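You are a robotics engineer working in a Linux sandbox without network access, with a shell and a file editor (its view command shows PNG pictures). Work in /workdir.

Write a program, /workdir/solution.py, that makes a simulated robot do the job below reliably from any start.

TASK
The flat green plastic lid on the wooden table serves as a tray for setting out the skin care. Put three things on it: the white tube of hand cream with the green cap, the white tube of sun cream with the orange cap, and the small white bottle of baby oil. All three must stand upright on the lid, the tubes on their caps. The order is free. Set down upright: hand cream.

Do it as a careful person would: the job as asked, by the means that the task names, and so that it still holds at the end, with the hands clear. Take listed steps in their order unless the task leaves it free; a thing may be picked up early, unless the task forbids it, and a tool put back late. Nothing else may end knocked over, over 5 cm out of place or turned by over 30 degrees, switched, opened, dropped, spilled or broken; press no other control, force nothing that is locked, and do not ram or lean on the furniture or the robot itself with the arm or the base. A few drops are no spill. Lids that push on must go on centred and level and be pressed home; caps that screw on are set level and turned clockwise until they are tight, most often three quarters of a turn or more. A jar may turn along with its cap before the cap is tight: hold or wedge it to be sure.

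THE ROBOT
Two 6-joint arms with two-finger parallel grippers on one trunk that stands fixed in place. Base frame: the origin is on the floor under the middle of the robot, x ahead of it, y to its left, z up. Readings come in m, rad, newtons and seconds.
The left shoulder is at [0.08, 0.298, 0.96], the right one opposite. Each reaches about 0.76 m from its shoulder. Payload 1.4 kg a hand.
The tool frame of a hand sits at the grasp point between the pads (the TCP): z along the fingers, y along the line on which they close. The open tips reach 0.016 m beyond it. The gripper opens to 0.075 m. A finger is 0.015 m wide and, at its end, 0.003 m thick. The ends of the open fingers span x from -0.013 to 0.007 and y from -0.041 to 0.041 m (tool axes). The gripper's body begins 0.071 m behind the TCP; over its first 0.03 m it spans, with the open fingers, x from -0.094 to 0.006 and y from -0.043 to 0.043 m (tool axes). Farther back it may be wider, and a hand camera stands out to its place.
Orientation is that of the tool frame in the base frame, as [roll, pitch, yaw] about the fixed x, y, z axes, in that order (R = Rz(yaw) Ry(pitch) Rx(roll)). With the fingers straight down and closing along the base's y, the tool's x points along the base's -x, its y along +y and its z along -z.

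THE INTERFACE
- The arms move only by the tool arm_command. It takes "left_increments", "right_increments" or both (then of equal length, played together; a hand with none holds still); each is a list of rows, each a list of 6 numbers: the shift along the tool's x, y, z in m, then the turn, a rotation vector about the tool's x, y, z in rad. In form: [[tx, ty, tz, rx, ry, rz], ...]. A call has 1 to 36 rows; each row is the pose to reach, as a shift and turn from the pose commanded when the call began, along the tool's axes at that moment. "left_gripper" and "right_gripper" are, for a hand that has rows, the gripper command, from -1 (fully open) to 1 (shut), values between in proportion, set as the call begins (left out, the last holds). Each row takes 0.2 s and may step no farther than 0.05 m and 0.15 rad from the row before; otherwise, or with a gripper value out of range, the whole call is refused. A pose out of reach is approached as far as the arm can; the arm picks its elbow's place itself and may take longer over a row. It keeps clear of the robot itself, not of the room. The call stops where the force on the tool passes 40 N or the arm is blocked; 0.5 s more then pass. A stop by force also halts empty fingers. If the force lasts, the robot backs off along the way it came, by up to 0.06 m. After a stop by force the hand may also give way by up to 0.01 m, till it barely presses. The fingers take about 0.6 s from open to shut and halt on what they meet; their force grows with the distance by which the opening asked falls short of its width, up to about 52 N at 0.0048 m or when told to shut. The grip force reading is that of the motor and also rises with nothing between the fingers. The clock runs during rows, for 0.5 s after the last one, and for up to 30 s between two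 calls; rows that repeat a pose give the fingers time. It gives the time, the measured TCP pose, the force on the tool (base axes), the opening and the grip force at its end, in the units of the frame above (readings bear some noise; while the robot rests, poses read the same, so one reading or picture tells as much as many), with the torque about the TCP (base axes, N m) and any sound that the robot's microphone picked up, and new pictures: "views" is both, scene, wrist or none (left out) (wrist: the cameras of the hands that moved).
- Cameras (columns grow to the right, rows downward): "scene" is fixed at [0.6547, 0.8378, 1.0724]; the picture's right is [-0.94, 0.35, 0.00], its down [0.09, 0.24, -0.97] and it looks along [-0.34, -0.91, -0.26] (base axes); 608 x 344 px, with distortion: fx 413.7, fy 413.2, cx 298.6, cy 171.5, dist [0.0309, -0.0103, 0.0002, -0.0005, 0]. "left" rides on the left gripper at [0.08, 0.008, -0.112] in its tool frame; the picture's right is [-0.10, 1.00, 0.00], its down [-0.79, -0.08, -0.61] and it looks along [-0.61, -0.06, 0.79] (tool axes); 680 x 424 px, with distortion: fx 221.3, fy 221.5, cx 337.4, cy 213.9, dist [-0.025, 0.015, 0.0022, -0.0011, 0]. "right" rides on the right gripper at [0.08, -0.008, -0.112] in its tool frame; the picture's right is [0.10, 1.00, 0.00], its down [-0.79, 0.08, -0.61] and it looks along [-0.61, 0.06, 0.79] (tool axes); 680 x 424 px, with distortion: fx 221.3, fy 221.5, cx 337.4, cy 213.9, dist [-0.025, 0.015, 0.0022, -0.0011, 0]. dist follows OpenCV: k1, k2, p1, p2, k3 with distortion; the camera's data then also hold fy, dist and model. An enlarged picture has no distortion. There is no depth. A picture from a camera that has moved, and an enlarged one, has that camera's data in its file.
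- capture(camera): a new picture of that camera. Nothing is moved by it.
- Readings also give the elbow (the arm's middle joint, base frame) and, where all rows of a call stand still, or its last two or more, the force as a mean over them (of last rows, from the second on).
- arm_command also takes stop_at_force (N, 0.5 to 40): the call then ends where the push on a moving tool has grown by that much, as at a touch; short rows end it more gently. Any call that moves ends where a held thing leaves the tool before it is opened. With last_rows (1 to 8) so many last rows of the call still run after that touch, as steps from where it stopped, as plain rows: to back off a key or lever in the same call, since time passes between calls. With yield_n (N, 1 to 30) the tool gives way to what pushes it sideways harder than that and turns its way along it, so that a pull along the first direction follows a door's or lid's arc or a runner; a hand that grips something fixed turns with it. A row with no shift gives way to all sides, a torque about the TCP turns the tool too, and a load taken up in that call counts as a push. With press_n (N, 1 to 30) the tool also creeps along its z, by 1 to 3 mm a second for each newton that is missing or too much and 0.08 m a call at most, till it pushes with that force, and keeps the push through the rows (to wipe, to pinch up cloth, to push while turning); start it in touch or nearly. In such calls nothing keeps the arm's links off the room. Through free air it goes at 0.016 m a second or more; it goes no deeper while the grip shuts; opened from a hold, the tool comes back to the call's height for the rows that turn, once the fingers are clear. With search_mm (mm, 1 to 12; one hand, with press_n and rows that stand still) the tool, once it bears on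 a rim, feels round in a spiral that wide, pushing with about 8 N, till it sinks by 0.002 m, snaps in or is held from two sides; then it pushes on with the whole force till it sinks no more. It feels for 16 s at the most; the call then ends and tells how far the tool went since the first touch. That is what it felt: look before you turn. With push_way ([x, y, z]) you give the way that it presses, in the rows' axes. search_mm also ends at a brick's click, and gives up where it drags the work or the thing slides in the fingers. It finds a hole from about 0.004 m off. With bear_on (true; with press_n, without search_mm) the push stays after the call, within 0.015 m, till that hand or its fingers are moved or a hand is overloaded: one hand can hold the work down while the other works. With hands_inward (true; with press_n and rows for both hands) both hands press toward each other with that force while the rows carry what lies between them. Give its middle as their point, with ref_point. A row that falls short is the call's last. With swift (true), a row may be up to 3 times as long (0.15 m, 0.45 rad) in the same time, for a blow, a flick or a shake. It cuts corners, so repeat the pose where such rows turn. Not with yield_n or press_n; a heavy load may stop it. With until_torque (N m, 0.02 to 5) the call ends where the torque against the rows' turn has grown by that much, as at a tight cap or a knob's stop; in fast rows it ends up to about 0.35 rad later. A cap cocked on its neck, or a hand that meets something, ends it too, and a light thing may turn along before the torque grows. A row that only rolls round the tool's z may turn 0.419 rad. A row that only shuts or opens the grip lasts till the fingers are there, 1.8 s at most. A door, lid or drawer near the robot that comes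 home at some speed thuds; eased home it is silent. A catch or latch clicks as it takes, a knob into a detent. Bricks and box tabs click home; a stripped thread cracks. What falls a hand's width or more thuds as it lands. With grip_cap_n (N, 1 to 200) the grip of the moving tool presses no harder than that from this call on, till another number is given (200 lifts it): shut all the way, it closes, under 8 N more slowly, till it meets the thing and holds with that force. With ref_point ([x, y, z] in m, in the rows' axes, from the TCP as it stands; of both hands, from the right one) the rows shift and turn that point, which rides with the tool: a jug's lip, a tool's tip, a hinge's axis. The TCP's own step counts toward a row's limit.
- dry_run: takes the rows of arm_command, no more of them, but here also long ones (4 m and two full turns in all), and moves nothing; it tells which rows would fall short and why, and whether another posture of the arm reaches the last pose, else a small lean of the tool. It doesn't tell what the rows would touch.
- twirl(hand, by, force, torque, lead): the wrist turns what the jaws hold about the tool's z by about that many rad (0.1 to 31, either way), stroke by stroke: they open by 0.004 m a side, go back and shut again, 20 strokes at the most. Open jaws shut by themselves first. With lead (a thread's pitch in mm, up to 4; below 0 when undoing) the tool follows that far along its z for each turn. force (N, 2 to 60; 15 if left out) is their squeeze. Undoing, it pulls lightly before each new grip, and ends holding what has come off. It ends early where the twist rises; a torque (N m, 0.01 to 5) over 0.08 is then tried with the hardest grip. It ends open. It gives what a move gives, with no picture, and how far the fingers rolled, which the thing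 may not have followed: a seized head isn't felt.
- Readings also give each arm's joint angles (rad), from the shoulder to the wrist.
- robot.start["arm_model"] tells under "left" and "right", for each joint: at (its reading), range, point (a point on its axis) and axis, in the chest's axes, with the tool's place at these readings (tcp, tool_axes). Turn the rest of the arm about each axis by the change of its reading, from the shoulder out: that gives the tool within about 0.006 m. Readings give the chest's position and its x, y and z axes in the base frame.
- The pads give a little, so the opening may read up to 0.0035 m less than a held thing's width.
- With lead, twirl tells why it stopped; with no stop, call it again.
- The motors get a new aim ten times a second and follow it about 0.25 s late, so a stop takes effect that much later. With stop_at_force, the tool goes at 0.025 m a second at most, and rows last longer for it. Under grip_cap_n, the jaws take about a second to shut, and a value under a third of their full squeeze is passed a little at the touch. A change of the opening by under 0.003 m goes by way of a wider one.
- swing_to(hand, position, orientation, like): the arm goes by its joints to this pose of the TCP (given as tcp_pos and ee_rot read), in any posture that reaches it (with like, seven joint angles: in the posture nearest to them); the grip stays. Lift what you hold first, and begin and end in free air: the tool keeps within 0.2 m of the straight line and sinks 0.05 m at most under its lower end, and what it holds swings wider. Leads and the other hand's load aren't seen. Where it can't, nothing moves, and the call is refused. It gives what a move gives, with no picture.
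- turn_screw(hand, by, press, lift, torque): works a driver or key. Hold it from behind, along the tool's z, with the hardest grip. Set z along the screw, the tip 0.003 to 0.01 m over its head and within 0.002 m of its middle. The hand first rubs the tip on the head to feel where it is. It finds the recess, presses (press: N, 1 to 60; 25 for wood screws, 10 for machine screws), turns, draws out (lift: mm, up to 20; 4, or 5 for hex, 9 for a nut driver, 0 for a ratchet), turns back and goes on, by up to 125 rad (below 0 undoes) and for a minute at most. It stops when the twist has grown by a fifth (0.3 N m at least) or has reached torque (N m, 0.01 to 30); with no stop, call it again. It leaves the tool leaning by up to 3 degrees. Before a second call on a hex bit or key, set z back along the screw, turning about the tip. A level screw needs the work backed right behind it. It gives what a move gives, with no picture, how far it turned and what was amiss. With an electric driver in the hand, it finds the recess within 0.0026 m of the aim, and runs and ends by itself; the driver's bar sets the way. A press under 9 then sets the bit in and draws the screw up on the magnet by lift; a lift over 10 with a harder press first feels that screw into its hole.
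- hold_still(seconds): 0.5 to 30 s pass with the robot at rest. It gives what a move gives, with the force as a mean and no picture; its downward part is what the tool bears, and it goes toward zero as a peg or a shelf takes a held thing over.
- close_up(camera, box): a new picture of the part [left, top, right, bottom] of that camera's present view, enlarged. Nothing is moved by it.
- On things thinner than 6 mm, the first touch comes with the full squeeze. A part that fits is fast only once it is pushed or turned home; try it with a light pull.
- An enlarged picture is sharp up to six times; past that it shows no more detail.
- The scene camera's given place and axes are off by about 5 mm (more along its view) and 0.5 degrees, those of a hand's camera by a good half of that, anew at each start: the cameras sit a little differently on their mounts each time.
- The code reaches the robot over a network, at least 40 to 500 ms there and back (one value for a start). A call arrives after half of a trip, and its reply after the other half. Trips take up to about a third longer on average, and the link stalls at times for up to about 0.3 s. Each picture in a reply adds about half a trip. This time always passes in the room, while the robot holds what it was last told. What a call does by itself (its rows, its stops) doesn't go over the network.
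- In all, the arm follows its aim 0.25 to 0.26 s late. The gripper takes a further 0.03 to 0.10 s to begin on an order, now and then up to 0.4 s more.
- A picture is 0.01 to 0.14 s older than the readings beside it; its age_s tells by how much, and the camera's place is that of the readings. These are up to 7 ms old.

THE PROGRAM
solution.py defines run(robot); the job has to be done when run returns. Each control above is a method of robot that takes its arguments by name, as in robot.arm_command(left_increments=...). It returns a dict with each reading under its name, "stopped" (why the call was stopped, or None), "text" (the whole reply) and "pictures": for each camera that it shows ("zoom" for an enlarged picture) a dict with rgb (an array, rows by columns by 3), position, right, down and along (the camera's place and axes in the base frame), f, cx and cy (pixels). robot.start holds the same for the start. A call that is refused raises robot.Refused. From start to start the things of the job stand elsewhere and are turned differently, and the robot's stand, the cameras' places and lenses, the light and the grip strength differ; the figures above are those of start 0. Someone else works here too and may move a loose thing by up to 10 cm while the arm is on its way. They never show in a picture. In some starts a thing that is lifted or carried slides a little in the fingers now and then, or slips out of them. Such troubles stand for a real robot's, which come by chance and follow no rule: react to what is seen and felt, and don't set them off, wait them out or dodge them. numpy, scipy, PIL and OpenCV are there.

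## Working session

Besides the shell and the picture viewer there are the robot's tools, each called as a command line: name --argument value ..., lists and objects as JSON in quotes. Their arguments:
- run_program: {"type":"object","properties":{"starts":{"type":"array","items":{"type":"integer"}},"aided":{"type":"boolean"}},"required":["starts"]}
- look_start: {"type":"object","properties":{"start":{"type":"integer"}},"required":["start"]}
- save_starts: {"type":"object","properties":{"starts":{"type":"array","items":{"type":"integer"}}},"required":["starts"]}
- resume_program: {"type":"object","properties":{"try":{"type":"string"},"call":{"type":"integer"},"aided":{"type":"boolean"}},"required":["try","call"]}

Start 0 reads:
t: 0.0
left_tcp_pos: [0.2921, 0.2681, 0.9663]
left_ee_rot: [3.138, 0.012, 3.139]
left_wrist_force: [-0.9, 0.1, -0.6]
left_torque: [0.01, 0.0, 0.0]
left_finger_gap: 0.0751
left_gripper_force: 0.0
left_joint angles: [0.117, 0.014, 0.0, 1.864, 1.251, 1.576, 0.117]
left_elbow: [0.0826, 0.2954, 1.2223]
right_tcp_pos: [0.3062, -0.3839, 0.9661]
right_ee_rot: [-3.13, -0.003, 3.135]
right_wrist_force: [-0.2, 0.3, 0.0]
right_torque: [-0.04, 0.03, 0.0]
right_finger_gap: 0.0748
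right_gripper_force: 0.0
right_joint angles: [-0.276, 0.115, 0.0, 1.759, 1.267, 1.583, -0.269]
right_elbow: [0.1066, -0.3127, 1.2235]
chest position: [0.0, 0.0001, 0.96]
chest axes: [[1.0, -0.0002, 0.0], [0.0002, 1.0, 0.0], [0.0, 0.0, 1.0]]
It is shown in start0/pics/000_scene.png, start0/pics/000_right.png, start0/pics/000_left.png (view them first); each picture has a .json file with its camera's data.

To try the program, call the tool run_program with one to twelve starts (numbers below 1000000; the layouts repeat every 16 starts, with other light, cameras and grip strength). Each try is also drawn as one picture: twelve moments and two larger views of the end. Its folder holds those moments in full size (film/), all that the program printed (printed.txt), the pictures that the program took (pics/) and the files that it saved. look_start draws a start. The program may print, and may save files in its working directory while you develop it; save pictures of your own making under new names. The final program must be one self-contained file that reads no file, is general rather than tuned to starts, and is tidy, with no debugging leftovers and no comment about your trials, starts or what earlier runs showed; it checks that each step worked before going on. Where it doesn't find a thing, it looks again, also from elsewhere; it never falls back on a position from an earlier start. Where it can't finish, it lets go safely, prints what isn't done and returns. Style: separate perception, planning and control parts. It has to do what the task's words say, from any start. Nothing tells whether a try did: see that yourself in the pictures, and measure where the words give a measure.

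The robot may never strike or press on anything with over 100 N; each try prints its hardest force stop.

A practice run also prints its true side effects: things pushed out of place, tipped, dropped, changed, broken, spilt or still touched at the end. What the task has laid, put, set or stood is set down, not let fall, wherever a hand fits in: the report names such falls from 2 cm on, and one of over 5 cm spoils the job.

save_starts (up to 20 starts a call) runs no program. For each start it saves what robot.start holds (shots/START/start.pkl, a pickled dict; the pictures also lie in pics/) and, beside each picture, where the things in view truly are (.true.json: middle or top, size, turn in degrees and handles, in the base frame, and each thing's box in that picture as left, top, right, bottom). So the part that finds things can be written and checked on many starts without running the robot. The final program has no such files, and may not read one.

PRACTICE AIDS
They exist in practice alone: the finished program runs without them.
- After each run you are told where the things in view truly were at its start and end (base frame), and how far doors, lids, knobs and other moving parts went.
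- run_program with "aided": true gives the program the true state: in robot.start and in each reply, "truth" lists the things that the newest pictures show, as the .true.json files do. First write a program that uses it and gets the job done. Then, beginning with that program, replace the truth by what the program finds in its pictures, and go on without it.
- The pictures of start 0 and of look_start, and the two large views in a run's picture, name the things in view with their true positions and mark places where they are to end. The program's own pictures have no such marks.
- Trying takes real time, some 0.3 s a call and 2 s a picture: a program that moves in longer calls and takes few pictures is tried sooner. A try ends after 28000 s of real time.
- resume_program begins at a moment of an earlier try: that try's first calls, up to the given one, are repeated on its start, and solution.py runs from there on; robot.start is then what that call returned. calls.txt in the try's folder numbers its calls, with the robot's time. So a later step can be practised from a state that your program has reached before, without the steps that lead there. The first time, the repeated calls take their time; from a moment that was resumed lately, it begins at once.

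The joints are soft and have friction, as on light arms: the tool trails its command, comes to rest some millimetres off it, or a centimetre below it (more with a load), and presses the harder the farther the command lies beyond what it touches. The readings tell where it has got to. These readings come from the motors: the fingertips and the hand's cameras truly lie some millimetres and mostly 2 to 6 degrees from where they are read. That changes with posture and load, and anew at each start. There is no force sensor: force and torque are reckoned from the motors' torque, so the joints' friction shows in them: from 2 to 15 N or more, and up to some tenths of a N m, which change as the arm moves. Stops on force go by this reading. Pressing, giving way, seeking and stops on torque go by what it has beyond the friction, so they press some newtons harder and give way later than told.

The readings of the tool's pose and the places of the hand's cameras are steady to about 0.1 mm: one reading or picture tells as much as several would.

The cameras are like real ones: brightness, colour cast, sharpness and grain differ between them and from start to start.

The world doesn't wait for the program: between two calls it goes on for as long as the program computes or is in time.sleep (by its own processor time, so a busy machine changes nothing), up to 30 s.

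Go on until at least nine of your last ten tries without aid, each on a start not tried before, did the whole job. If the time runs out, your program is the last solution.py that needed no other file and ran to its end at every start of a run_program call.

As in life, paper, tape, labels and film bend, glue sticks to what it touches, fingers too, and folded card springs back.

```bash
cd /workdir; ls -laR . | head -50; cat start0/pics/*.json; nproc; free -g; python3 -c "import cv2, numpy, scipy; print(cv2.__version__, numpy.__version__, scipy.__version__)"; pip list 2>/dev/null
```

```text
.:
total 16
drwxr-xr-x  4 agent agent 4096 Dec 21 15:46 .
drwxr-xr-x 22 root  root  4096 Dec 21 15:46 ..
drwxr-xr-x  2 agent agent 4096 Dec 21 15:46 pics
drwxr-xr-x  3 agent agent 4096 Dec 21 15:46 start0

./pics:
total 8
drwxr-xr-x 2 agent agent 4096 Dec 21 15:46 .
drwxr-xr-x 4 agent agent 4096 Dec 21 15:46 ..

./start0:
total 12
drwxr-xr-x 3 agent agent 4096 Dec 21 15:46 .
drwxr-xr-x 4 agent agent 4096 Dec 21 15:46 ..
drwxr-xr-x 2 agent agent 4096 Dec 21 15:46 pics

./start0/pics:
total 912
drwxr-xr-x 2 agent agent   4096 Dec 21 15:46 .
drwxr-xr-x 3 agent agent   4096 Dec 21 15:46 ..
-rw-r--r-- 1 agent agent    274 Jan  1  1970 000_left.json
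-rw-r--r-- 1 agent agent 327317 Jan  1  1970 000_left.png
-rw-r--r-- 1 agent agent    276 Jan  1  1970 000_right.json
-rw-r--r-- 1 agent agent 322393 Jan  1  1970 000_right.png
-rw-r--r-- 1 agent agent    277 Jan  1  1970 000_scene.json
-rw-r--r-- 1 agent agent 260203 Jan  1  1970 000_scene.png
{"position": [0.2112, 0.2758, 1.0763], "right": [0.099, 0.9951, 0.005], "down": [0.7787, -0.0806, 0.6221], "along": [0.6195, -0.0578, -0.7828], "f": 221.3, "cx": 337.4, "cy": 213.9, "fy": 221.5, "dist": [-0.025, 0.015, 0.0022, -0.0011, 0], "model": "radial", "age_s": 0.056}{"position": [0.2267, -0.3904, 1.0779], "right": [-0.0911, 0.9957, -0.0117], "down": [0.7887, 0.0794, 0.6096], "along": [0.608, 0.0463, -0.7926], "f": 221.3, "cx": 337.4, "cy": 213.9, "fy": 221.5, "dist": [-0.025, 0.015, 0.0022, -0.0011, 0], "model": "radial", "age_s": 0.053}{"position": [0.6547, 0.8378, 1.0724], "right": [-0.9369, 0.3495, 0.0], "down": [0.0894, 0.2396, -0.9668], "along": [-0.3379, -0.9058, -0.2557], "f": 413.7, "cx": 298.6, "cy": 171.5, "fy": 413.2, "dist": [0.0309, -0.0103, 0.0002, -0.0005, 0], "model": "radial", "age_s": 0.045}2
               total        used        free      shared  buff/cache   available
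Mem:               3           0           3           0           0           3
Swap:              0           0           0
4.12.0 2.3.5 1.16.1
```

View /workdir/start0/pics/000_scene.png

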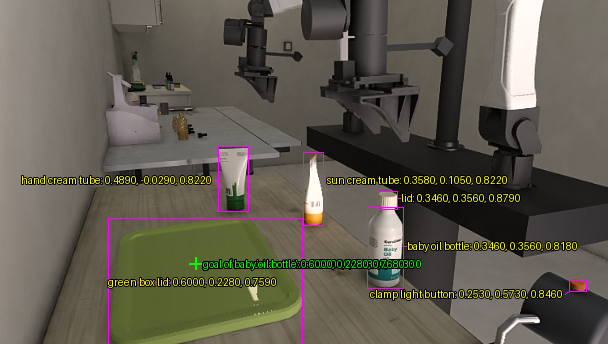

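View /workdir/start0/pics/000_right.png

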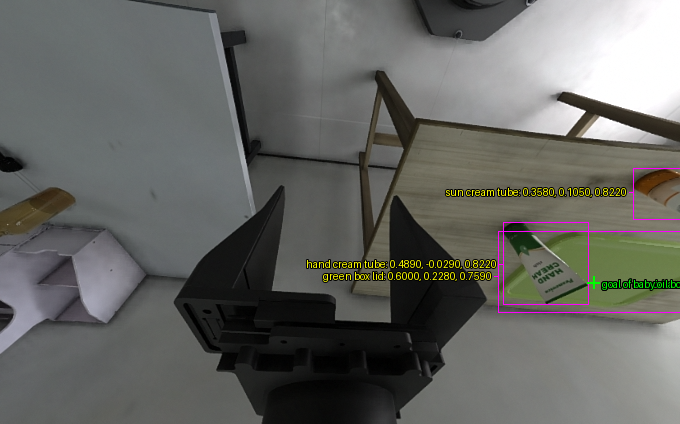

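View /workdir/start0/pics/000_left.png

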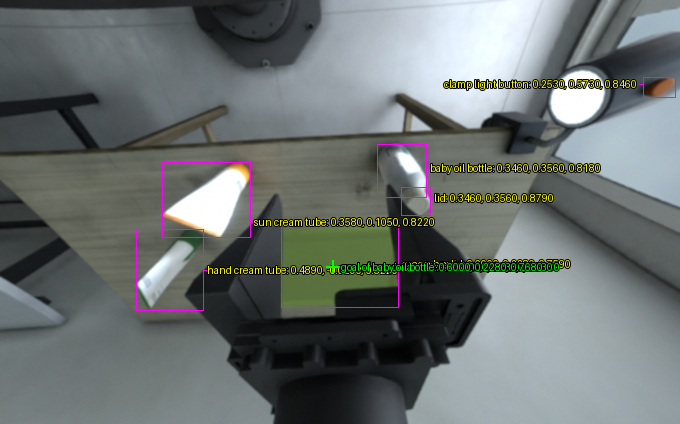

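save_starts --starts '[0,1,2,3,4,5,6,7,8,9,10,11,12,13,14,15]'

```text
shots/0: start.pkl, pics/000_scene.true.json, pics/000_right.true.json, pics/000_left.true.json
shots/1: start.pkl, pics/000_scene.true.json, pics/000_right.true.json, pics/000_left.true.json
shots/2: start.pkl, pics/000_scene.true.json, pics/000_right.true.json, pics/000_left.true.json
shots/3: start.pkl, pics/000_scene.true.json, pics/000_right.true.json, pics/000_left.true.json
shots/4: start.pkl, pics/000_scene.true.json, pics/000_right.true.json, pics/000_left.true.json
shots/5: start.pkl, pics/000_scene.true.json, pics/000_right.true.json, pics/000_left.true.json
shots/6: start.pkl, pics/000_scene.true.json, pics/000_right.true.json, pics/000_left.true.json
shots/7: start.pkl, pics/000_scene.true.json, pics/000_right.true.json, pics/000_left.true.json
shots/8: start.pkl, pics/000_scene.true.json, pics/000_right.true.json, pics/000_left.true.json
shots/9: start.pkl, pics/000_scene.true.json, pics/000_right.true.json, pics/000_left.true.json
shots/10: start.pkl, pics/000_scene.true.json, pics/000_right.true.json, pics/000_left.true.json
shots/11: start.pkl, pics/000_scene.true.json, pics/000_right.true.json, pics/000_left.true.json
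shots/12: start.pkl, pics/000_scene.true.json, pics/000_right.true.json, pics/000_left.true.json
shots/13: start.pkl, pics/000_scene.true.json, pics/000_right.true.json, pics/000_left.true.json
shots/14: start.pkl, pics/000_scene.true.json, pics/000_right.true.json, pics/000_left.true.json
shots/15: start.pkl, pics/000_scene.true.json, pics/000_right.true.json, pics/000_left.true.json
```

```bash
cd /workdir; ls -R shots/0; cat shots/0/pics/*.true.json; python3 -c "
import pickle, numpy as np
d=pickle.load(open('shots/0/start.pkl','rb'))
for k,v in d.items():
    if k=='pictures':
        for c,p in v.items():
            print(c,{kk:(vv.shape if kk=='rgb' else vv) for kk,vv in p.items()})
    else: print(k,repr(v))
"
```

```text
shots/0:
pics
start.pkl

shots/0/pics:
000_left.json
000_left.png
000_left.true.json
000_right.json
000_right.png
000_right.true.json
000_scene.json
000_scene.png
000_scene.true.json
{"time_s": 0.0, "things": [{"name": "hand cream tube", "centre": [0.489, -0.029, 0.822], "size": [0.062, 0.04, 0.14], "yaw": -13.0, "tilt": 0, "foot_top_z": [0.752, 0.892], "box": [136, 229, 203, 310]}, {"name": "green box lid", "centre": [0.6, 0.228, 0.759], "size": [0.339, 0.243, 0.013], "yaw": -90.0, "tilt": 0, "foot_top_z": [0.752, 0.765], "box": [281, 225, 398, 307]}, {"name": "sun cream tube", "centre": [0.358, 0.105, 0.822], "size": [0.062, 0.04, 0.14], "yaw": 57.0, "tilt": 0, "foot_top_z": [0.752, 0.892], "box": [162, 162, 250, 237]}, {"name": "baby oil bottle", "centre": [0.346, 0.356, 0.818], "size": [0.048, 0.048, 0.133], "yaw": -167.0, "tilt": 0, "foot_top_z": [0.752, 0.885], "box": [377, 144, 426, 197]}, {"name": "lid", "centre": [0.346, 0.356, 0.879], "size": [0.028, 0.028, 0.018], "yaw": -167.0, "tilt": 0, "foot_top_z": [0.87, 0.888], "box": [401, 187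, 430, 215]}, {"name": "clamp light button", "centre": [0.253, 0.573, 0.846], "moves": "slides", "axis": [0.0, 0.0, -1.0], "now": -0.0, "shut_open": [0.0, 0.003], "box": [643, 77, 675, 97]}]}{"time_s": 0.0, "things": [{"name": "hand cream tube", "centre": [0.489, -0.029, 0.822], "size": [0.062, 0.04, 0.14], "yaw": -13.0, "tilt": 0, "foot_top_z": [0.752, 0.892], "box": [503, 222, 588, 304]}, {"name": "green box lid", "centre": [0.6, 0.228, 0.759], "size": [0.339, 0.243, 0.013], "yaw": -90.0, "tilt": 0, "foot_top_z": [0.752, 0.765], "box": [498, 231, 702, 312]}, {"name": "sun cream tube", "centre": [0.358, 0.105, 0.822], "size": [0.062, 0.04, 0.14], "yaw": 57.0, "tilt": 0, "foot_top_z": [0.752, 0.892], "box": [633, 168, 698, 219]}, {"name": "baby oil bottle", "centre": [0.346, 0.356, 0.818], "size": [0.048, 0.048, 0.133], "yaw": -167.0, "tilt": 0, "foot_top_z": [0.752, 0.885]}, {"name": "lid", "centre": [0.346, 0.356, 0.879], "size": [0.028, 0.028, 0.018], "yaw": -167.0, "tilt": 0, "foot_top_z": [0.87, 0.888]}, {"name": "clamp light button", "centre": [0.253, 0.573, 0.846], "moves": "slides", "axis": [0.0, 0.0, -1.0], "now": -0.0, "shut_open": [0.0, 0.003]}]}{"time_s": 0.0, "things": [{"name": "hand cream tube", "centre": [0.489, -0.029, 0.822], "size": [0.062, 0.04, 0.14], "yaw": -13.0, "tilt": 0, "foot_top_z": [0.752, 0.892], "box": [218, 146, 248, 211]}, {"name": "green box lid", "centre": [0.6, 0.228, 0.759], "size": [0.339, 0.243, 0.013], "yaw": -90.0, "tilt": 0, "foot_top_z": [0.752, 0.765], "box": [108, 218, 302, 348]}, {"name": "sun cream tube", "centre": [0.358, 0.105, 0.822], "size": [0.062, 0.04, 0.14], "yaw": 57.0, "tilt": 0, "foot_top_z": [0.752, 0.892], "box": [303, 152, 323, 225]}, {"name": "baby oil bottle", "centre": [0.346, 0.356, 0.818], "size": [0.048,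 0.048, 0.133], "yaw": -167.0, "tilt": 0, "foot_top_z": [0.752, 0.885], "box": [367, 207, 403, 288]}, {"name": "lid", "centre": [0.346, 0.356, 0.879], "size": [0.028, 0.028, 0.018], "yaw": -167.0, "tilt": 0, "foot_top_z": [0.87, 0.888], "box": [377, 191, 397, 209]}, {"name": "clamp light button", "centre": [0.253, 0.573, 0.846], "moves": "slides", "axis": [0.0, 0.0, -1.0], "now": -0.0, "shut_open": [0.0, 0.003], "box": [569, 280, 586, 291]}]}stopped None
text 't: 0.0\nleft_tcp_pos: [0.2921, 0.2681, 0.9663]\nleft_ee_rot: [3.138, 0.012, 3.139]\nleft_wrist_force: [-0.9, 0.1, -0.6]\nleft_torque: [0.01, 0.0, 0.0]\nleft_finger_gap: 0.0751\nleft_gripper_force: 0.0\nleft_joint angles: [0.117, 0.014, 0.0, 1.864, 1.251, 1.576, 0.117]\nleft_elbow: [0.0826, 0.2954, 1.2223]\nright_tcp_pos: [0.3062, -0.3839, 0.9661]\nright_ee_rot: [-3.13, -0.003, 3.135]\nright_wrist_force: [-0.2, 0.3, 0.0]\nright_torque: [-0.04, 0.03, 0.0]\nright_finger_gap: 0.0748\nright_gripper_force: 0.0\nright_joint angles: [-0.276, 0.115, 0.0, 1.759, 1.267, 1.583, -0.269]\nright_elbow: [0.1066, -0.3127, 1.2235]\nchest position: [0.0, 0.0001, 0.96]\nchest axes: [[1.0, -0.0002, 0.0], [0.0002, 1.0, 0.0], [0.0, 0.0, 1.0]]'
t 0.0
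left_tcp_pos [0.2921, 0.2681, 0.9663]
left_ee_rot [3.138, 0.012, 3.139]
left_wrist_force [-0.9, 0.1, -0.6]
left_torque [0.01, 0.0, 0.0]
left_finger_gap 0.0751
left_gripper_force 0.0
left_joint angles [0.117, 0.014, 0.0, 1.864, 1.251, 1.576, 0.117]
left_elbow [0.0826, 0.2954, 1.2223]
right_tcp_pos [0.3062, -0.3839, 0.9661]
right_ee_rot [-3.13, -0.003, 3.135]
right_wrist_force [-0.2, 0.3, 0.0]
right_torque [-0.04, 0.03, 0.0]
right_finger_gap 0.0748
right_gripper_force 0.0
right_joint angles [-0.276, 0.115, 0.0, 1.759, 1.267, 1.583, -0.269]
right_elbow [0.1066, -0.3127, 1.2235]
chest position [0.0, 0.0001, 0.96]
chest axes [[1.0, -0.0002, 0.0], [0.0002, 1.0, 0.0], [0.0, 0.0, 1.0]]
scene {'position': array([0.6547, 0.8378, 1.0724]), 'right': array([-0.9369,  0.3495,  0.    ]), 'down': array([ 0.0894,  0.2396, -0.9668]), 'along': array([-0.3379, -0.9058, -0.2557]), 'f': 413.7, 'cx': 298.6, 'cy': 171.5, 'fy': 413.2, 'dist': array([ 0.0309, -0.0103,  0.0002, -0.0005,  0.    ]), 'model': 'radial', 'age_s': 0.045, 'rgb': (344, 608, 3)}
right {'position': array([ 0.2267, -0.3904,  1.0779]), 'right': array([-0.0911,  0.9957, -0.0117]), 'down': array([0.7887, 0.0794, 0.6096]), 'along': array([ 0.608 ,  0.0463, -0.7926]), 'f': 221.3, 'cx': 337.4, 'cy': 213.9, 'fy': 221.5, 'dist': array([-0.025 ,  0.015 ,  0.0022, -0.0011,  0.    ]), 'model': 'radial', 'age_s': 0.053, 'rgb': (424, 680, 3)}
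left {'position': array([0.2112, 0.2758, 1.0763]), 'right': array([0.099 , 0.9951, 0.005 ]), 'down': array([ 0.7787, -0.0806,  0.6221]), 'along': array([ 0.6195, -0.0578, -0.7828]), 'f': 221.3, 'cx': 337.4, 'cy': 213.9, 'fy': 221.5, 'dist': array([-0.025 ,  0.015 ,  0.0022, -0.0011,  0.    ]), 'model': 'radial', 'age_s': 0.056, 'rgb': (424, 680, 3)}
arm_model {'left': {'at': [0.11764, 0.01309, 0.0, 1.86419, 1.2521, 1.57533, 0.11624], 'range': [[-2.58309, 3.01942], [-1.53589, 2.05949], [0.0, 0.0], [0.03491, 3.05433], [-1.53589, 1.53589], [0.03491, 3.10669], [-2.05949, 2.05949]], 'point': [[0.06, 0.3, -0.0409], [0.0799, 0.2976, 0.0], [0.0799, 0.2976, 0.0], [0.0833, 0.2972, 0.264], [0.3332, 0.2677, 0.2472], [0.3734, 0.2629, 0.1737], [0.3346, 0.2677, 0.138]], 'axis': [[0.0, 0.0, -1.0], [0.1174, 0.9931, 0.0], [0.0, 0.0, 0.0], [0.1174, 0.9931, 0.0], [0.1174, 0.9931, 0.0], [0.993, -0.1174, 0.0121], [-0.0126, -0.0031, 0.9999]], 'slides': [False, False, False, False, False, False, False], 'tcp': [0.2922, 0.2682, 0.0064], 'tool_axes': [[-0.9999, 0.0015, -0.0126], [0.0015, 1.0, 0.0031], [0.0126, 0.0031, -0.9999]]}, 'right': {'at': [-0.27489, 0.11432, 0.0, 1.75999, 1.26641, 1.58371, -0.26896], 'range': [[-2.58309, 3.01942], [-1.53589, 2.05949], [0.0, 0.0], [0.03491, 3.05433], [-1.53589, 1.53589], [0.03491, 3.10669], [-2.05949, 2.05949]], 'point': [[0.06, -0.3, -0.0409], [0.0793, -0.3054, 0.0], [0.0793, -0.3054, 0.0], [0.1083, -0.3136, 0.2623], [0.3505, -0.3819, 0.2463], [0.3886, -0.3927, 0.1723], [0.3505, -0.3824, 0.137]], 'axis': [[0.0, 0.0, 1.0], [0.2714, 0.9625, 0.0], [0.0, 0.0, 0.0], [0.2714, 0.9625, 0.0], [0.2714, 0.9625, 0.0], [-0.9625, 0.2714, -0.0009], [-0.0027, -0.0127, -0.9999]], 'slides': [False, False, False, False, False, False, False], 'tcp': [0.3061, -0.3838, 0.0061],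 'tool_axes': [[-1.0, 0.006, 0.0026], [0.006, 0.9999, -0.0127], [-0.0027, -0.0127, -0.9999]]}}
```

```bash
cd /workdir; mkdir -p dev; cat > dev/mont.py <<'E'
import pickle, numpy as np, cv2, sys
for cam in ['scene','left','right']:
  for part in range(2):
    ims=[]
    for s in range(part*8,part*8+8):
        d=pickle.load(open(f'shots/{s}/start.pkl','rb'))
        im=np.array(d['pictures'][cam]['rgb'])[:,:,::-1].copy()
        cv2.putText(im,str(s),(5,25),0,0.9,(0,0,255),2)
        ims.append(im)
    H=max(i.shape[0] for i in ims); W=max(i.shape[1] for i in ims)
    ims=[cv2.copyMakeBorder(i,0,H-i.shape[0],0,W-i.shape[1],0) for i in ims]
    M=np.vstack([np.hstack(ims[i:i+2]) for i in range(0,8,2)])
    cv2.imwrite(f'dev/m_{cam}{part}.png',M)
E
python3 dev/mont.py
```

```text
(no output)
```

View /workdir/dev/m_scene0.png

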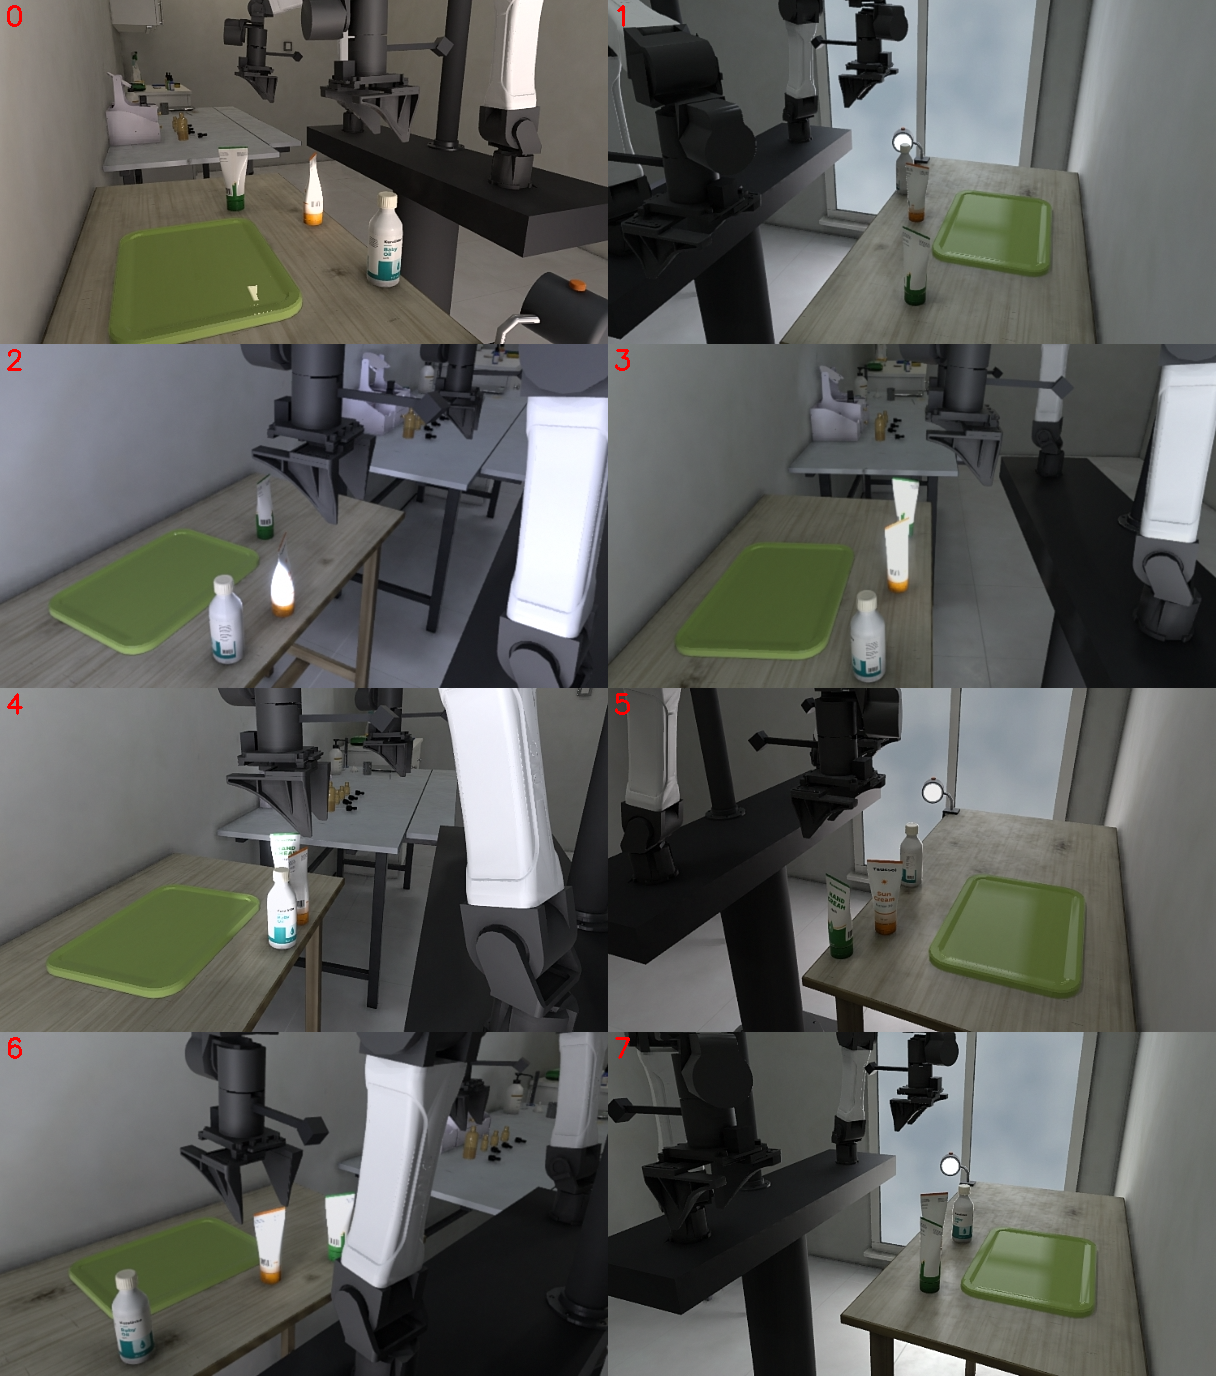

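View /workdir/dev/m_scene1.png

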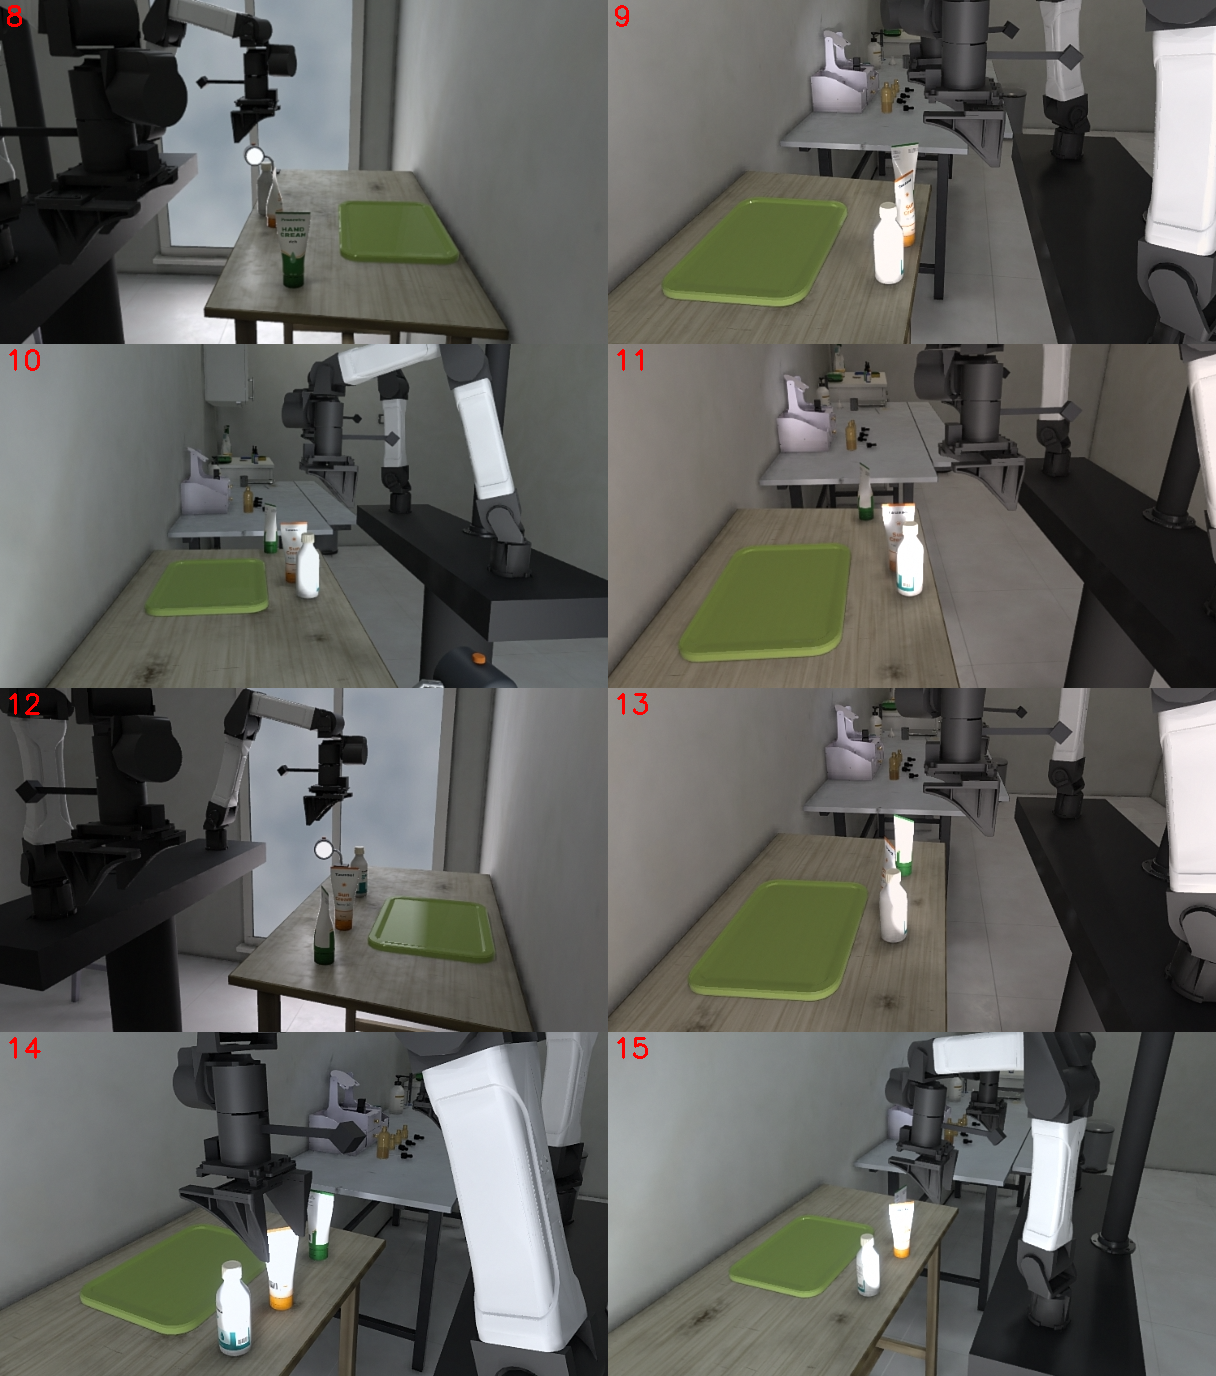

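```bash
cd /workdir; cat > dev/summ.py <<'E'
import pickle, numpy as np, json, sys, glob
for s in range(16):
    d=pickle.load(open(f'shots/{s}/start.pkl','rb'))
    th={}
    for c in ['scene','left','right']:
        for t in json.load(open(f'shots/{s}/pics/000_{c}.true.json'))['things']:
            th[t['name']]=t
    p=d['pictures']['scene']
    print(s,'L',d['left_tcp_pos'],'R',d['right_tcp_pos'],'chest',d['chest position'],'cam',p['position'],p['along'],p['f'],p['rgb'].shape, d['pictures']['left']['f'])
    for n,t in th.items():
        if n=='lid': continue
        print('   ',n,t['centre'],t.get('size'),t.get('yaw'),t.get('tilt'),t.get('foot_top_z'))
E
python3 dev/summ.py
```

```text
0 L [0.2921, 0.2681, 0.9663] R [0.3062, -0.3839, 0.9661] chest [0.0, 0.0001, 0.96] cam [0.6547 0.8378 1.0724] [-0.3379 -0.9058 -0.2557] 413.7 (344, 608, 3) 221.3
    hand cream tube [0.489, -0.029, 0.822] [0.062, 0.04, 0.14] -13.0 0 [0.752, 0.892]
    green box lid [0.6, 0.228, 0.759] [0.339, 0.243, 0.013] -90.0 0 [0.752, 0.765]
    sun cream tube [0.358, 0.105, 0.822] [0.062, 0.04, 0.14] 57.0 0 [0.752, 0.892]
    baby oil bottle [0.346, 0.356, 0.818] [0.048, 0.048, 0.133] -167.0 0 [0.752, 0.885]
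    clamp light button [0.253, 0.573, 0.846] None None None None
1 L [0.2886, 0.1666, 1.0298] R [0.287, -0.4251, 0.9632] chest [0.0, 0.0002, 0.96] cam [ 0.7211 -0.8245  1.2896] [-0.2658  0.8844 -0.3836] 461.8 (344, 608, 3) 221.3
    hand cream tube [0.539, -0.168, 0.822] [0.062, 0.04, 0.14] 155.0 0 [0.752, 0.892]
    green box lid [0.65, 0.133, 0.759] [0.339, 0.243, 0.013] -90.0 0 [0.752, 0.765]
    sun cream tube [0.459, 0.127, 0.822] [0.062, 0.04, 0.14] 167.0 0 [0.752, 0.892]
    baby oil bottle [0.388, 0.264, 0.818] [0.048, 0.048, 0.133] -134.0 0 [0.752, 0.885]
    clamp light button [0.303, 0.523, 0.846] None None None None
2 L [0.3128, 0.2422, 1.031] R [0.2982, -0.4063, 0.9649] chest [0.0001, 0.0002, 0.9599] cam [0.1017 0.707  1.2584] [ 0.4609 -0.7668 -0.4467] 459.6 (344, 608, 3) 221.3
    hand cream tube [0.639, -0.046, 0.822] [0.062, 0.04, 0.14] 99.0 0 [0.752, 0.892]
    green box lid [0.7, 0.205, 0.759] [0.339, 0.243, 0.013] -90.0 0 [0.752, 0.765]
    sun cream tube [0.459, 0.159, 0.822] [0.062, 0.04, 0.14] -69.0 0 [0.752, 0.892]
    baby oil bottle [0.472, 0.291, 0.818] [0.048, 0.048, 0.133] 129.0 0 [0.752, 0.885]
    clamp light button [0.353, 0.523, 0.846] None None None None
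3 L [0.2918, 0.1607, 1.0251] R [0.2876, -0.423, 0.9654] chest [0.0001, -0.0001, 0.9599] cam [0.3821 0.7667 1.2302] [ 0.0404 -0.8977 -0.4388] 430.5 (344, 608, 3) 221.3
    hand cream tube [0.424, -0.137, 0.822] [0.062, 0.04, 0.14] -15.0 0 [0.752, 0.892]
    green box lid [0.65, 0.113, 0.759] [0.339, 0.243, 0.013] -90.0 0 [0.752, 0.765]
    sun cream tube [0.427, 0.083, 0.822] [0.062, 0.04, 0.14] 50.0 0 [0.752, 0.892]
    baby oil bottle [0.454, 0.3, 0.818] [0.048, 0.048, 0.133] 116.0 0 [0.752, 0.885]
    clamp light button [0.303, 0.523, 0.846] None None None None
4 L [0.311, 0.1209, 1.0037] R [0.2548, -0.4703, 0.9874] chest [0.0, 0.0002, 0.96] cam [0.1447 0.6509 1.1431] [ 0.3126 -0.8863 -0.3418] 441.8 (344, 608, 3) 221.3
    hand cream tube [0.455, -0.144, 0.822] [0.062, 0.04, 0.14] -153.0 0 [0.752, 0.892]
    green box lid [0.604, 0.07, 0.759] [0.339, 0.243, 0.013] -90.0 0 [0.752, 0.765]
    sun cream tube [0.393, -0.046, 0.822] [0.062, 0.04, 0.14] 75.0 0 [0.752, 0.892]
    baby oil bottle [0.392, 0.04, 0.818] [0.048, 0.048, 0.133] -130.0 0 [0.752, 0.885]
5 L [0.2719, 0.0335, 0.9921] R [0.3358, -0.2065, 0.9669] chest [-0.0001, 0.0001, 0.9601] cam [ 0.7115 -0.8242  1.2351] [-0.3175  0.8456 -0.4291] 458.8 (344, 608, 3) 221.3
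    hand cream tube [0.39, -0.255, 0.822] [0.062, 0.04, 0.14] -24.0 0 [0.752, 0.892]
    green box lid [0.65, -0.071, 0.759] [0.339, 0.243, 0.013] -90.0 0 [0.752, 0.765]
    sun cream tube [0.432, -0.164, 0.822] [0.062, 0.04, 0.14] 15.0 0 [0.752, 0.892]
    baby oil bottle [0.414, 0.021, 0.818] [0.048, 0.048, 0.133] -71.0 0 [0.752, 0.885]
6 L [0.2824, 0.2718, 0.9882] R [0.3098, -0.373, 0.9915] chest [-0.0002, -0.0001, 0.96] cam [-0.1387  0.6298  1.2188] [ 0.6511 -0.6535 -0.3859] 461.8 (344, 608, 3) 221.3
    hand cream tube [0.386, -0.015, 0.822] [0.062, 0.04, 0.14] 66.0 0 [0.752, 0.892]
    green box lid [0.6, 0.232, 0.759] [0.339, 0.243, 0.013] -90.0 0 [0.752, 0.765]
    sun cream tube [0.422, 0.136, 0.822] [0.062, 0.04, 0.14] 76.0 0 [0.752, 0.892]
    baby oil bottle [0.406, 0.411, 0.818] [0.048, 0.048, 0.133] -108.0 0 [0.752, 0.885]
7 L [0.2975, 0.1543, 1.0171] R [0.2645, -0.4638, 1.001] chest [0.0001, 0.0002, 0.96] cam [ 0.7184 -0.8946  1.2058] [-0.3558  0.8718 -0.3366] 461.8 (344, 608, 3) 221.3
    hand cream tube [0.476, -0.141, 0.822] [0.062, 0.04, 0.14] 150.0 0 [0.752, 0.892]
    green box lid [0.65, 0.027, 0.759] [0.339, 0.243, 0.013] -90.0 0 [0.752, 0.765]
    sun cream tube [0.43, 0.017, 0.822] [0.062, 0.04, 0.14] -147.0 0 [0.752, 0.892]
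    baby oil bottle [0.473, 0.105, 0.818] [0.048, 0.048, 0.133] 14.0 0 [0.752, 0.885]
    clamp light button [0.303, 0.573, 0.846] None None None None
8 L [0.3468, 0.1863, 0.9672] R [0.2873, -0.4305, 0.9657] chest [-0.0001, -0.0, 0.9601] cam [ 0.5717 -0.909   1.1783] [-0.0662  0.9632 -0.2607] 461.8 (344, 608, 3) 221.3
    hand cream tube [0.504, -0.143, 0.822] [0.062, 0.04, 0.14] 2.0 0 [0.752, 0.892]
    green box lid [0.712, 0.12, 0.759] [0.339, 0.243, 0.013] -90.0 0 [0.752, 0.765]
    sun cream tube [0.436, 0.134, 0.822] [0.062, 0.04, 0.14] 90.0 0 [0.752, 0.892]
    baby oil bottle [0.405, 0.215, 0.818] [0.048, 0.048, 0.133] -178.0 0 [0.752, 0.885]
9 L [0.2563, 0.0882, 1.0091] R [0.2951, -0.1551, 1.0069] chest [-0.0001, -0.0001, 0.96] cam [0.2998 0.6984 1.2284] [ 0.1113 -0.9102 -0.3989] 461.8 (344, 608, 3) 221.3
    hand cream tube [0.413, -0.227, 0.822] [0.062, 0.04, 0.14] 27.0 0 [0.752, 0.892]
    green box lid [0.65, -0.023, 0.759] [0.339, 0.243, 0.013] -90.0 0 [0.752, 0.765]
    sun cream tube [0.394, -0.064, 0.822] [0.062, 0.04, 0.14] -116.0 0 [0.752, 0.892]
    baby oil bottle [0.406, 0.051, 0.818] [0.048, 0.048, 0.133] -3.0 0 [0.752, 0.885]
10 L [0.3145, 0.1157, 0.9669] R [0.2507, -0.4782, 1.0201] chest [0.0002, 0.0001, 0.9602] cam [0.5102 1.0447 1.1013] [-0.1048 -0.9774 -0.1837] 461.8 (344, 608, 3) 221.3
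    hand cream tube [0.456, -0.26, 0.822] [0.062, 0.04, 0.14] -60.0 0 [0.752, 0.892]
    green box lid [0.6, 0.02, 0.759] [0.339, 0.243, 0.013] -90.0 0 [0.752, 0.765]
    sun cream tube [0.413, 0.003, 0.822] [0.062, 0.04, 0.14] -178.0 0 [0.752, 0.892]
    baby oil bottle [0.393, 0.104, 0.818] [0.048, 0.048, 0.133] -17.0 0 [0.752, 0.885]
11 L [0.317, 0.1096, 0.9672] R [0.2485, -0.484, 0.9655] chest [0.0, 0.0001, 0.96] cam [0.513  0.7182 1.198 ] [-0.0568 -0.9144 -0.4008] 425.3 (344, 608, 3) 221.3
    hand cream tube [0.549, -0.281, 0.822] [0.062, 0.04, 0.14] -66.0 0 [0.752, 0.892]
    green box lid [0.7, 0.051, 0.759] [0.339, 0.243, 0.013] -90.0 0 [0.752, 0.765]
    sun cream tube [0.478, -0.026, 0.822] [0.062, 0.04, 0.14] 179.0 0 [0.752, 0.892]
    baby oil bottle [0.462, 0.056, 0.818] [0.048, 0.048, 0.133] 79.0 0 [0.752, 0.885]
    clamp light button [0.353, 0.523, 0.846] None None None None
12 L [0.3667, 0.2702, 0.9674] R [0.2859, -0.4297, 0.9655] chest [0.0001, -0.0, 0.9601] cam [ 0.7151 -0.9068  1.1302] [-0.305   0.9248 -0.2274] 461.8 (344, 608, 3) 221.3
    hand cream tube [0.507, -0.125, 0.822] [0.062, 0.04, 0.14] 118.0 0 [0.752, 0.892]
    green box lid [0.691, 0.12, 0.759] [0.339, 0.243, 0.013] -90.0 0 [0.752, 0.765]
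    sun cream tube [0.504, 0.052, 0.822] [0.062, 0.04, 0.14] 7.0 0 [0.752, 0.892]
    baby oil bottle [0.489, 0.3, 0.818] [0.048, 0.048, 0.133] 76.0 0 [0.752, 0.885]
13 L [0.309, 0.1242, 1.0053] R [0.2659, -0.4614, 0.9648] chest [0.0001, -0.0, 0.9599] cam [0.3842 0.7194 1.2293] [ 0.0646 -0.8886 -0.454 ] 412.2 (344, 608, 3) 221.3
    hand cream tube [0.461, -0.151, 0.822] [0.062, 0.04, 0.14] -38.0 0 [0.752, 0.892]
    green box lid [0.65, 0.098, 0.759] [0.339, 0.243, 0.013] -90.0 0 [0.752, 0.765]
    sun cream tube [0.477, -0.014, 0.822] [0.062, 0.04, 0.14] 116.0 0 [0.752, 0.892]
    baby oil bottle [0.458, 0.098, 0.818] [0.048, 0.048, 0.133] -6.0 0 [0.752, 0.885]
    clamp light button [0.303, 0.523, 0.846] None None None None
14 L [0.3485, 0.1884, 0.9673] R [0.268, -0.4562, 0.9643] chest [0.0001, -0.0, 0.96] cam [0.1111 0.6054 1.1889] [ 0.4199 -0.8278 -0.3722] 461.8 (344, 608, 3) 221.3
    hand cream tube [0.46, -0.147, 0.822] [0.062, 0.04, 0.14] -5.0 0 [0.752, 0.892]
    green box lid [0.65, 0.02, 0.759] [0.339, 0.243, 0.013] -90.0 0 [0.752, 0.765]
    sun cream tube [0.443, 0.036, 0.822] [0.062, 0.04, 0.14] 49.0 0 [0.752, 0.892]
    baby oil bottle [0.448, 0.163, 0.818] [0.048, 0.048, 0.133] 154.0 0 [0.752, 0.885]
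15 L [0.283, 0.1776, 1.0062] R [0.2838, -0.4307, 0.9647] chest [-0.0001, -0.0, 0.9599] cam [0.0612 0.9715 1.3479] [ 0.323  -0.8522 -0.4117] 461.8 (344, 608, 3) 221.3
    hand cream tube [0.46, -0.052, 0.822] [0.062, 0.04, 0.14] 82.0 0 [0.752, 0.892]
    green box lid [0.65, 0.108, 0.759] [0.339, 0.243, 0.013] -90.0 0 [0.752, 0.765]
    sun cream tube [0.425, 0.032, 0.822] [0.062, 0.04, 0.14] -143.0 0 [0.752, 0.892]
    baby oil bottle [0.435, 0.205, 0.818] [0.048, 0.048, 0.133] 69.0 0 [0.752, 0.885]
    clamp light button [0.303, 0.573, 0.846] None None None None
```

View /workdir/dev/m_left0.png

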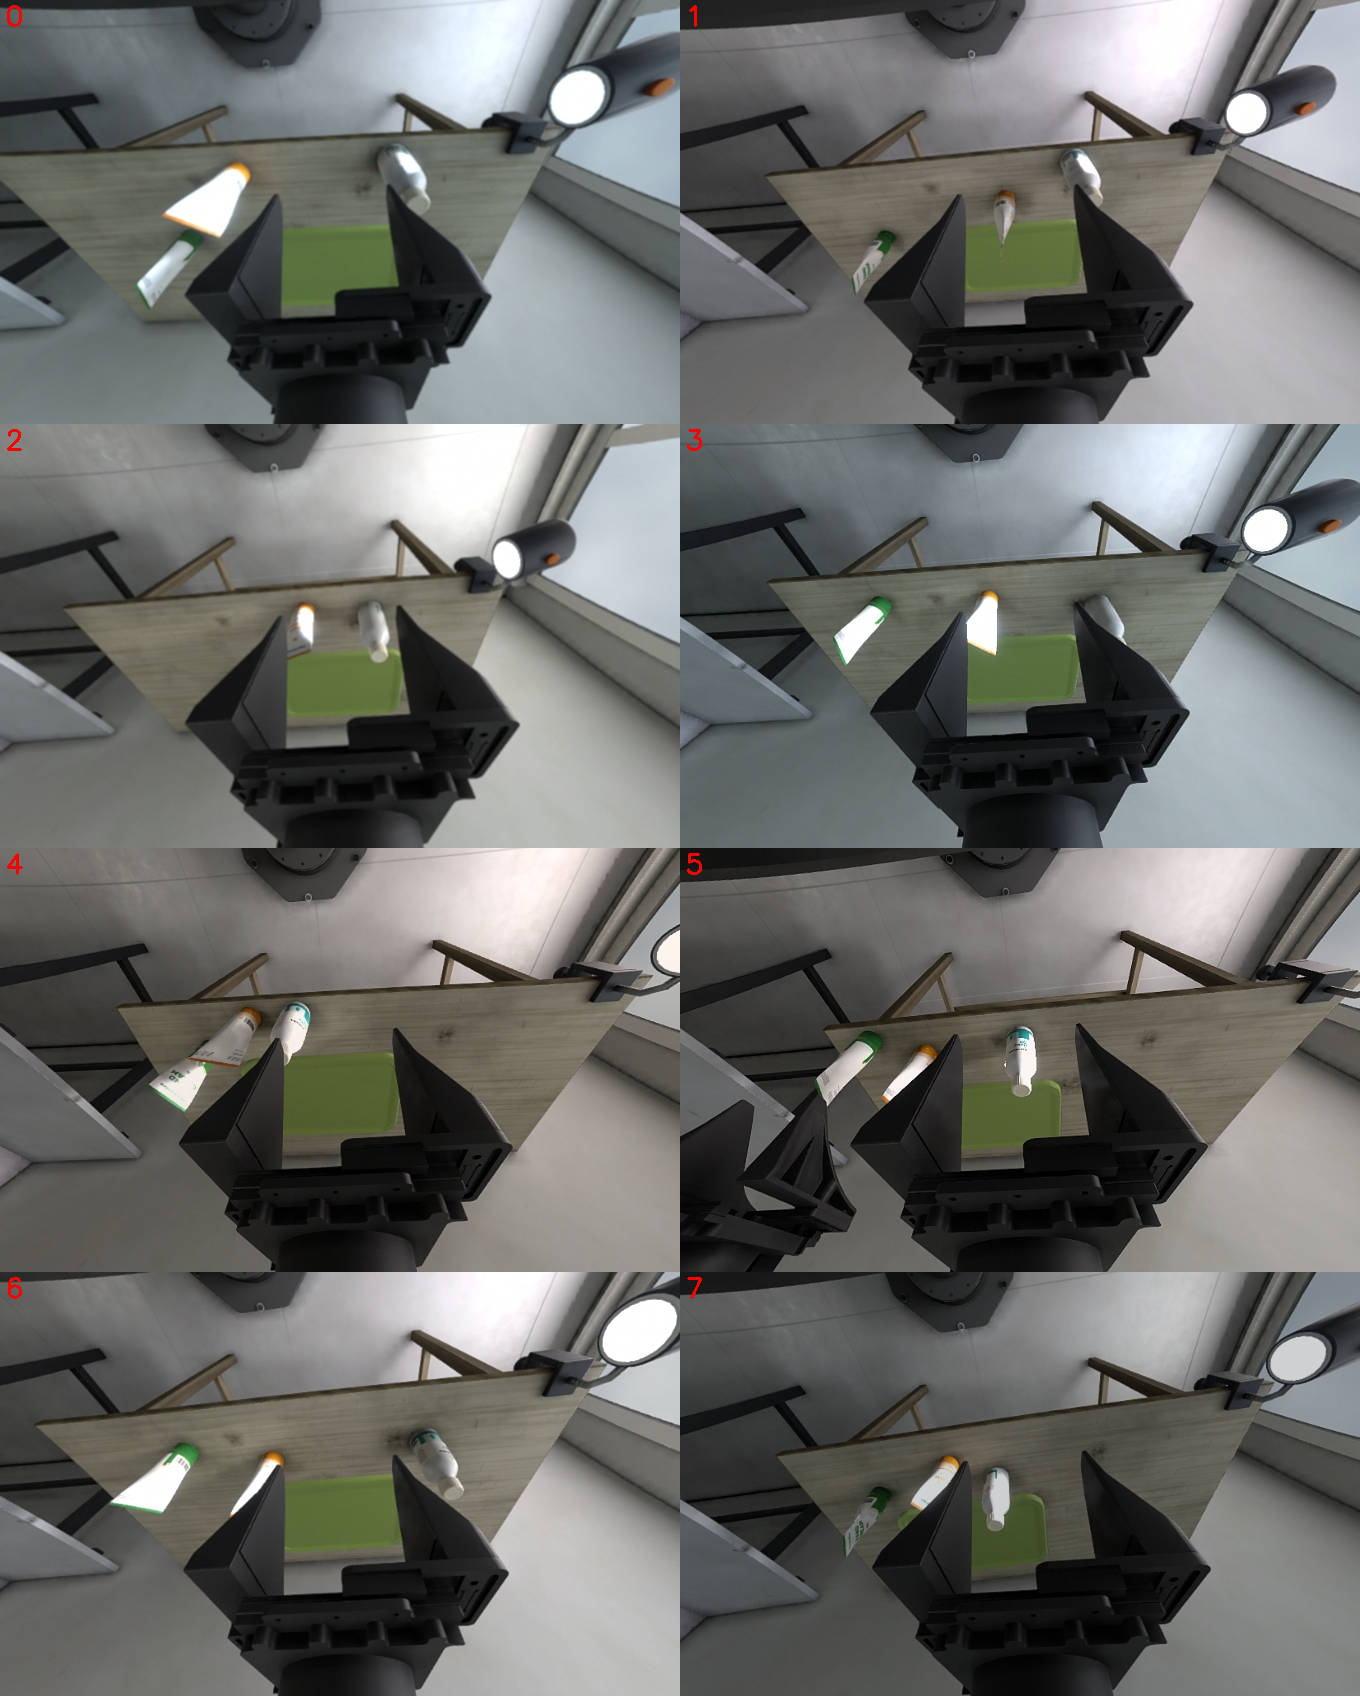

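```bash
cd /workdir; python3 -c "
import pickle, numpy as np, cv2
ims=[]
for s,box in [(0,(200,130,420,300)),(5,(190,120,410,290))]:
    d=pickle.load(open(f'shots/{s}/start.pkl','rb'))
    im=np.array(d['pictures']['scene']['rgb'])[:,:,::-1]
    ims.append(cv2.resize(im[box[1]:box[3],box[0]:box[2]],None,fx=4,fy=4,interpolation=cv2.INTER_CUBIC))
cv2.imwrite('dev/z.png',np.hstack(ims))
"
```

```text
(no output)
```

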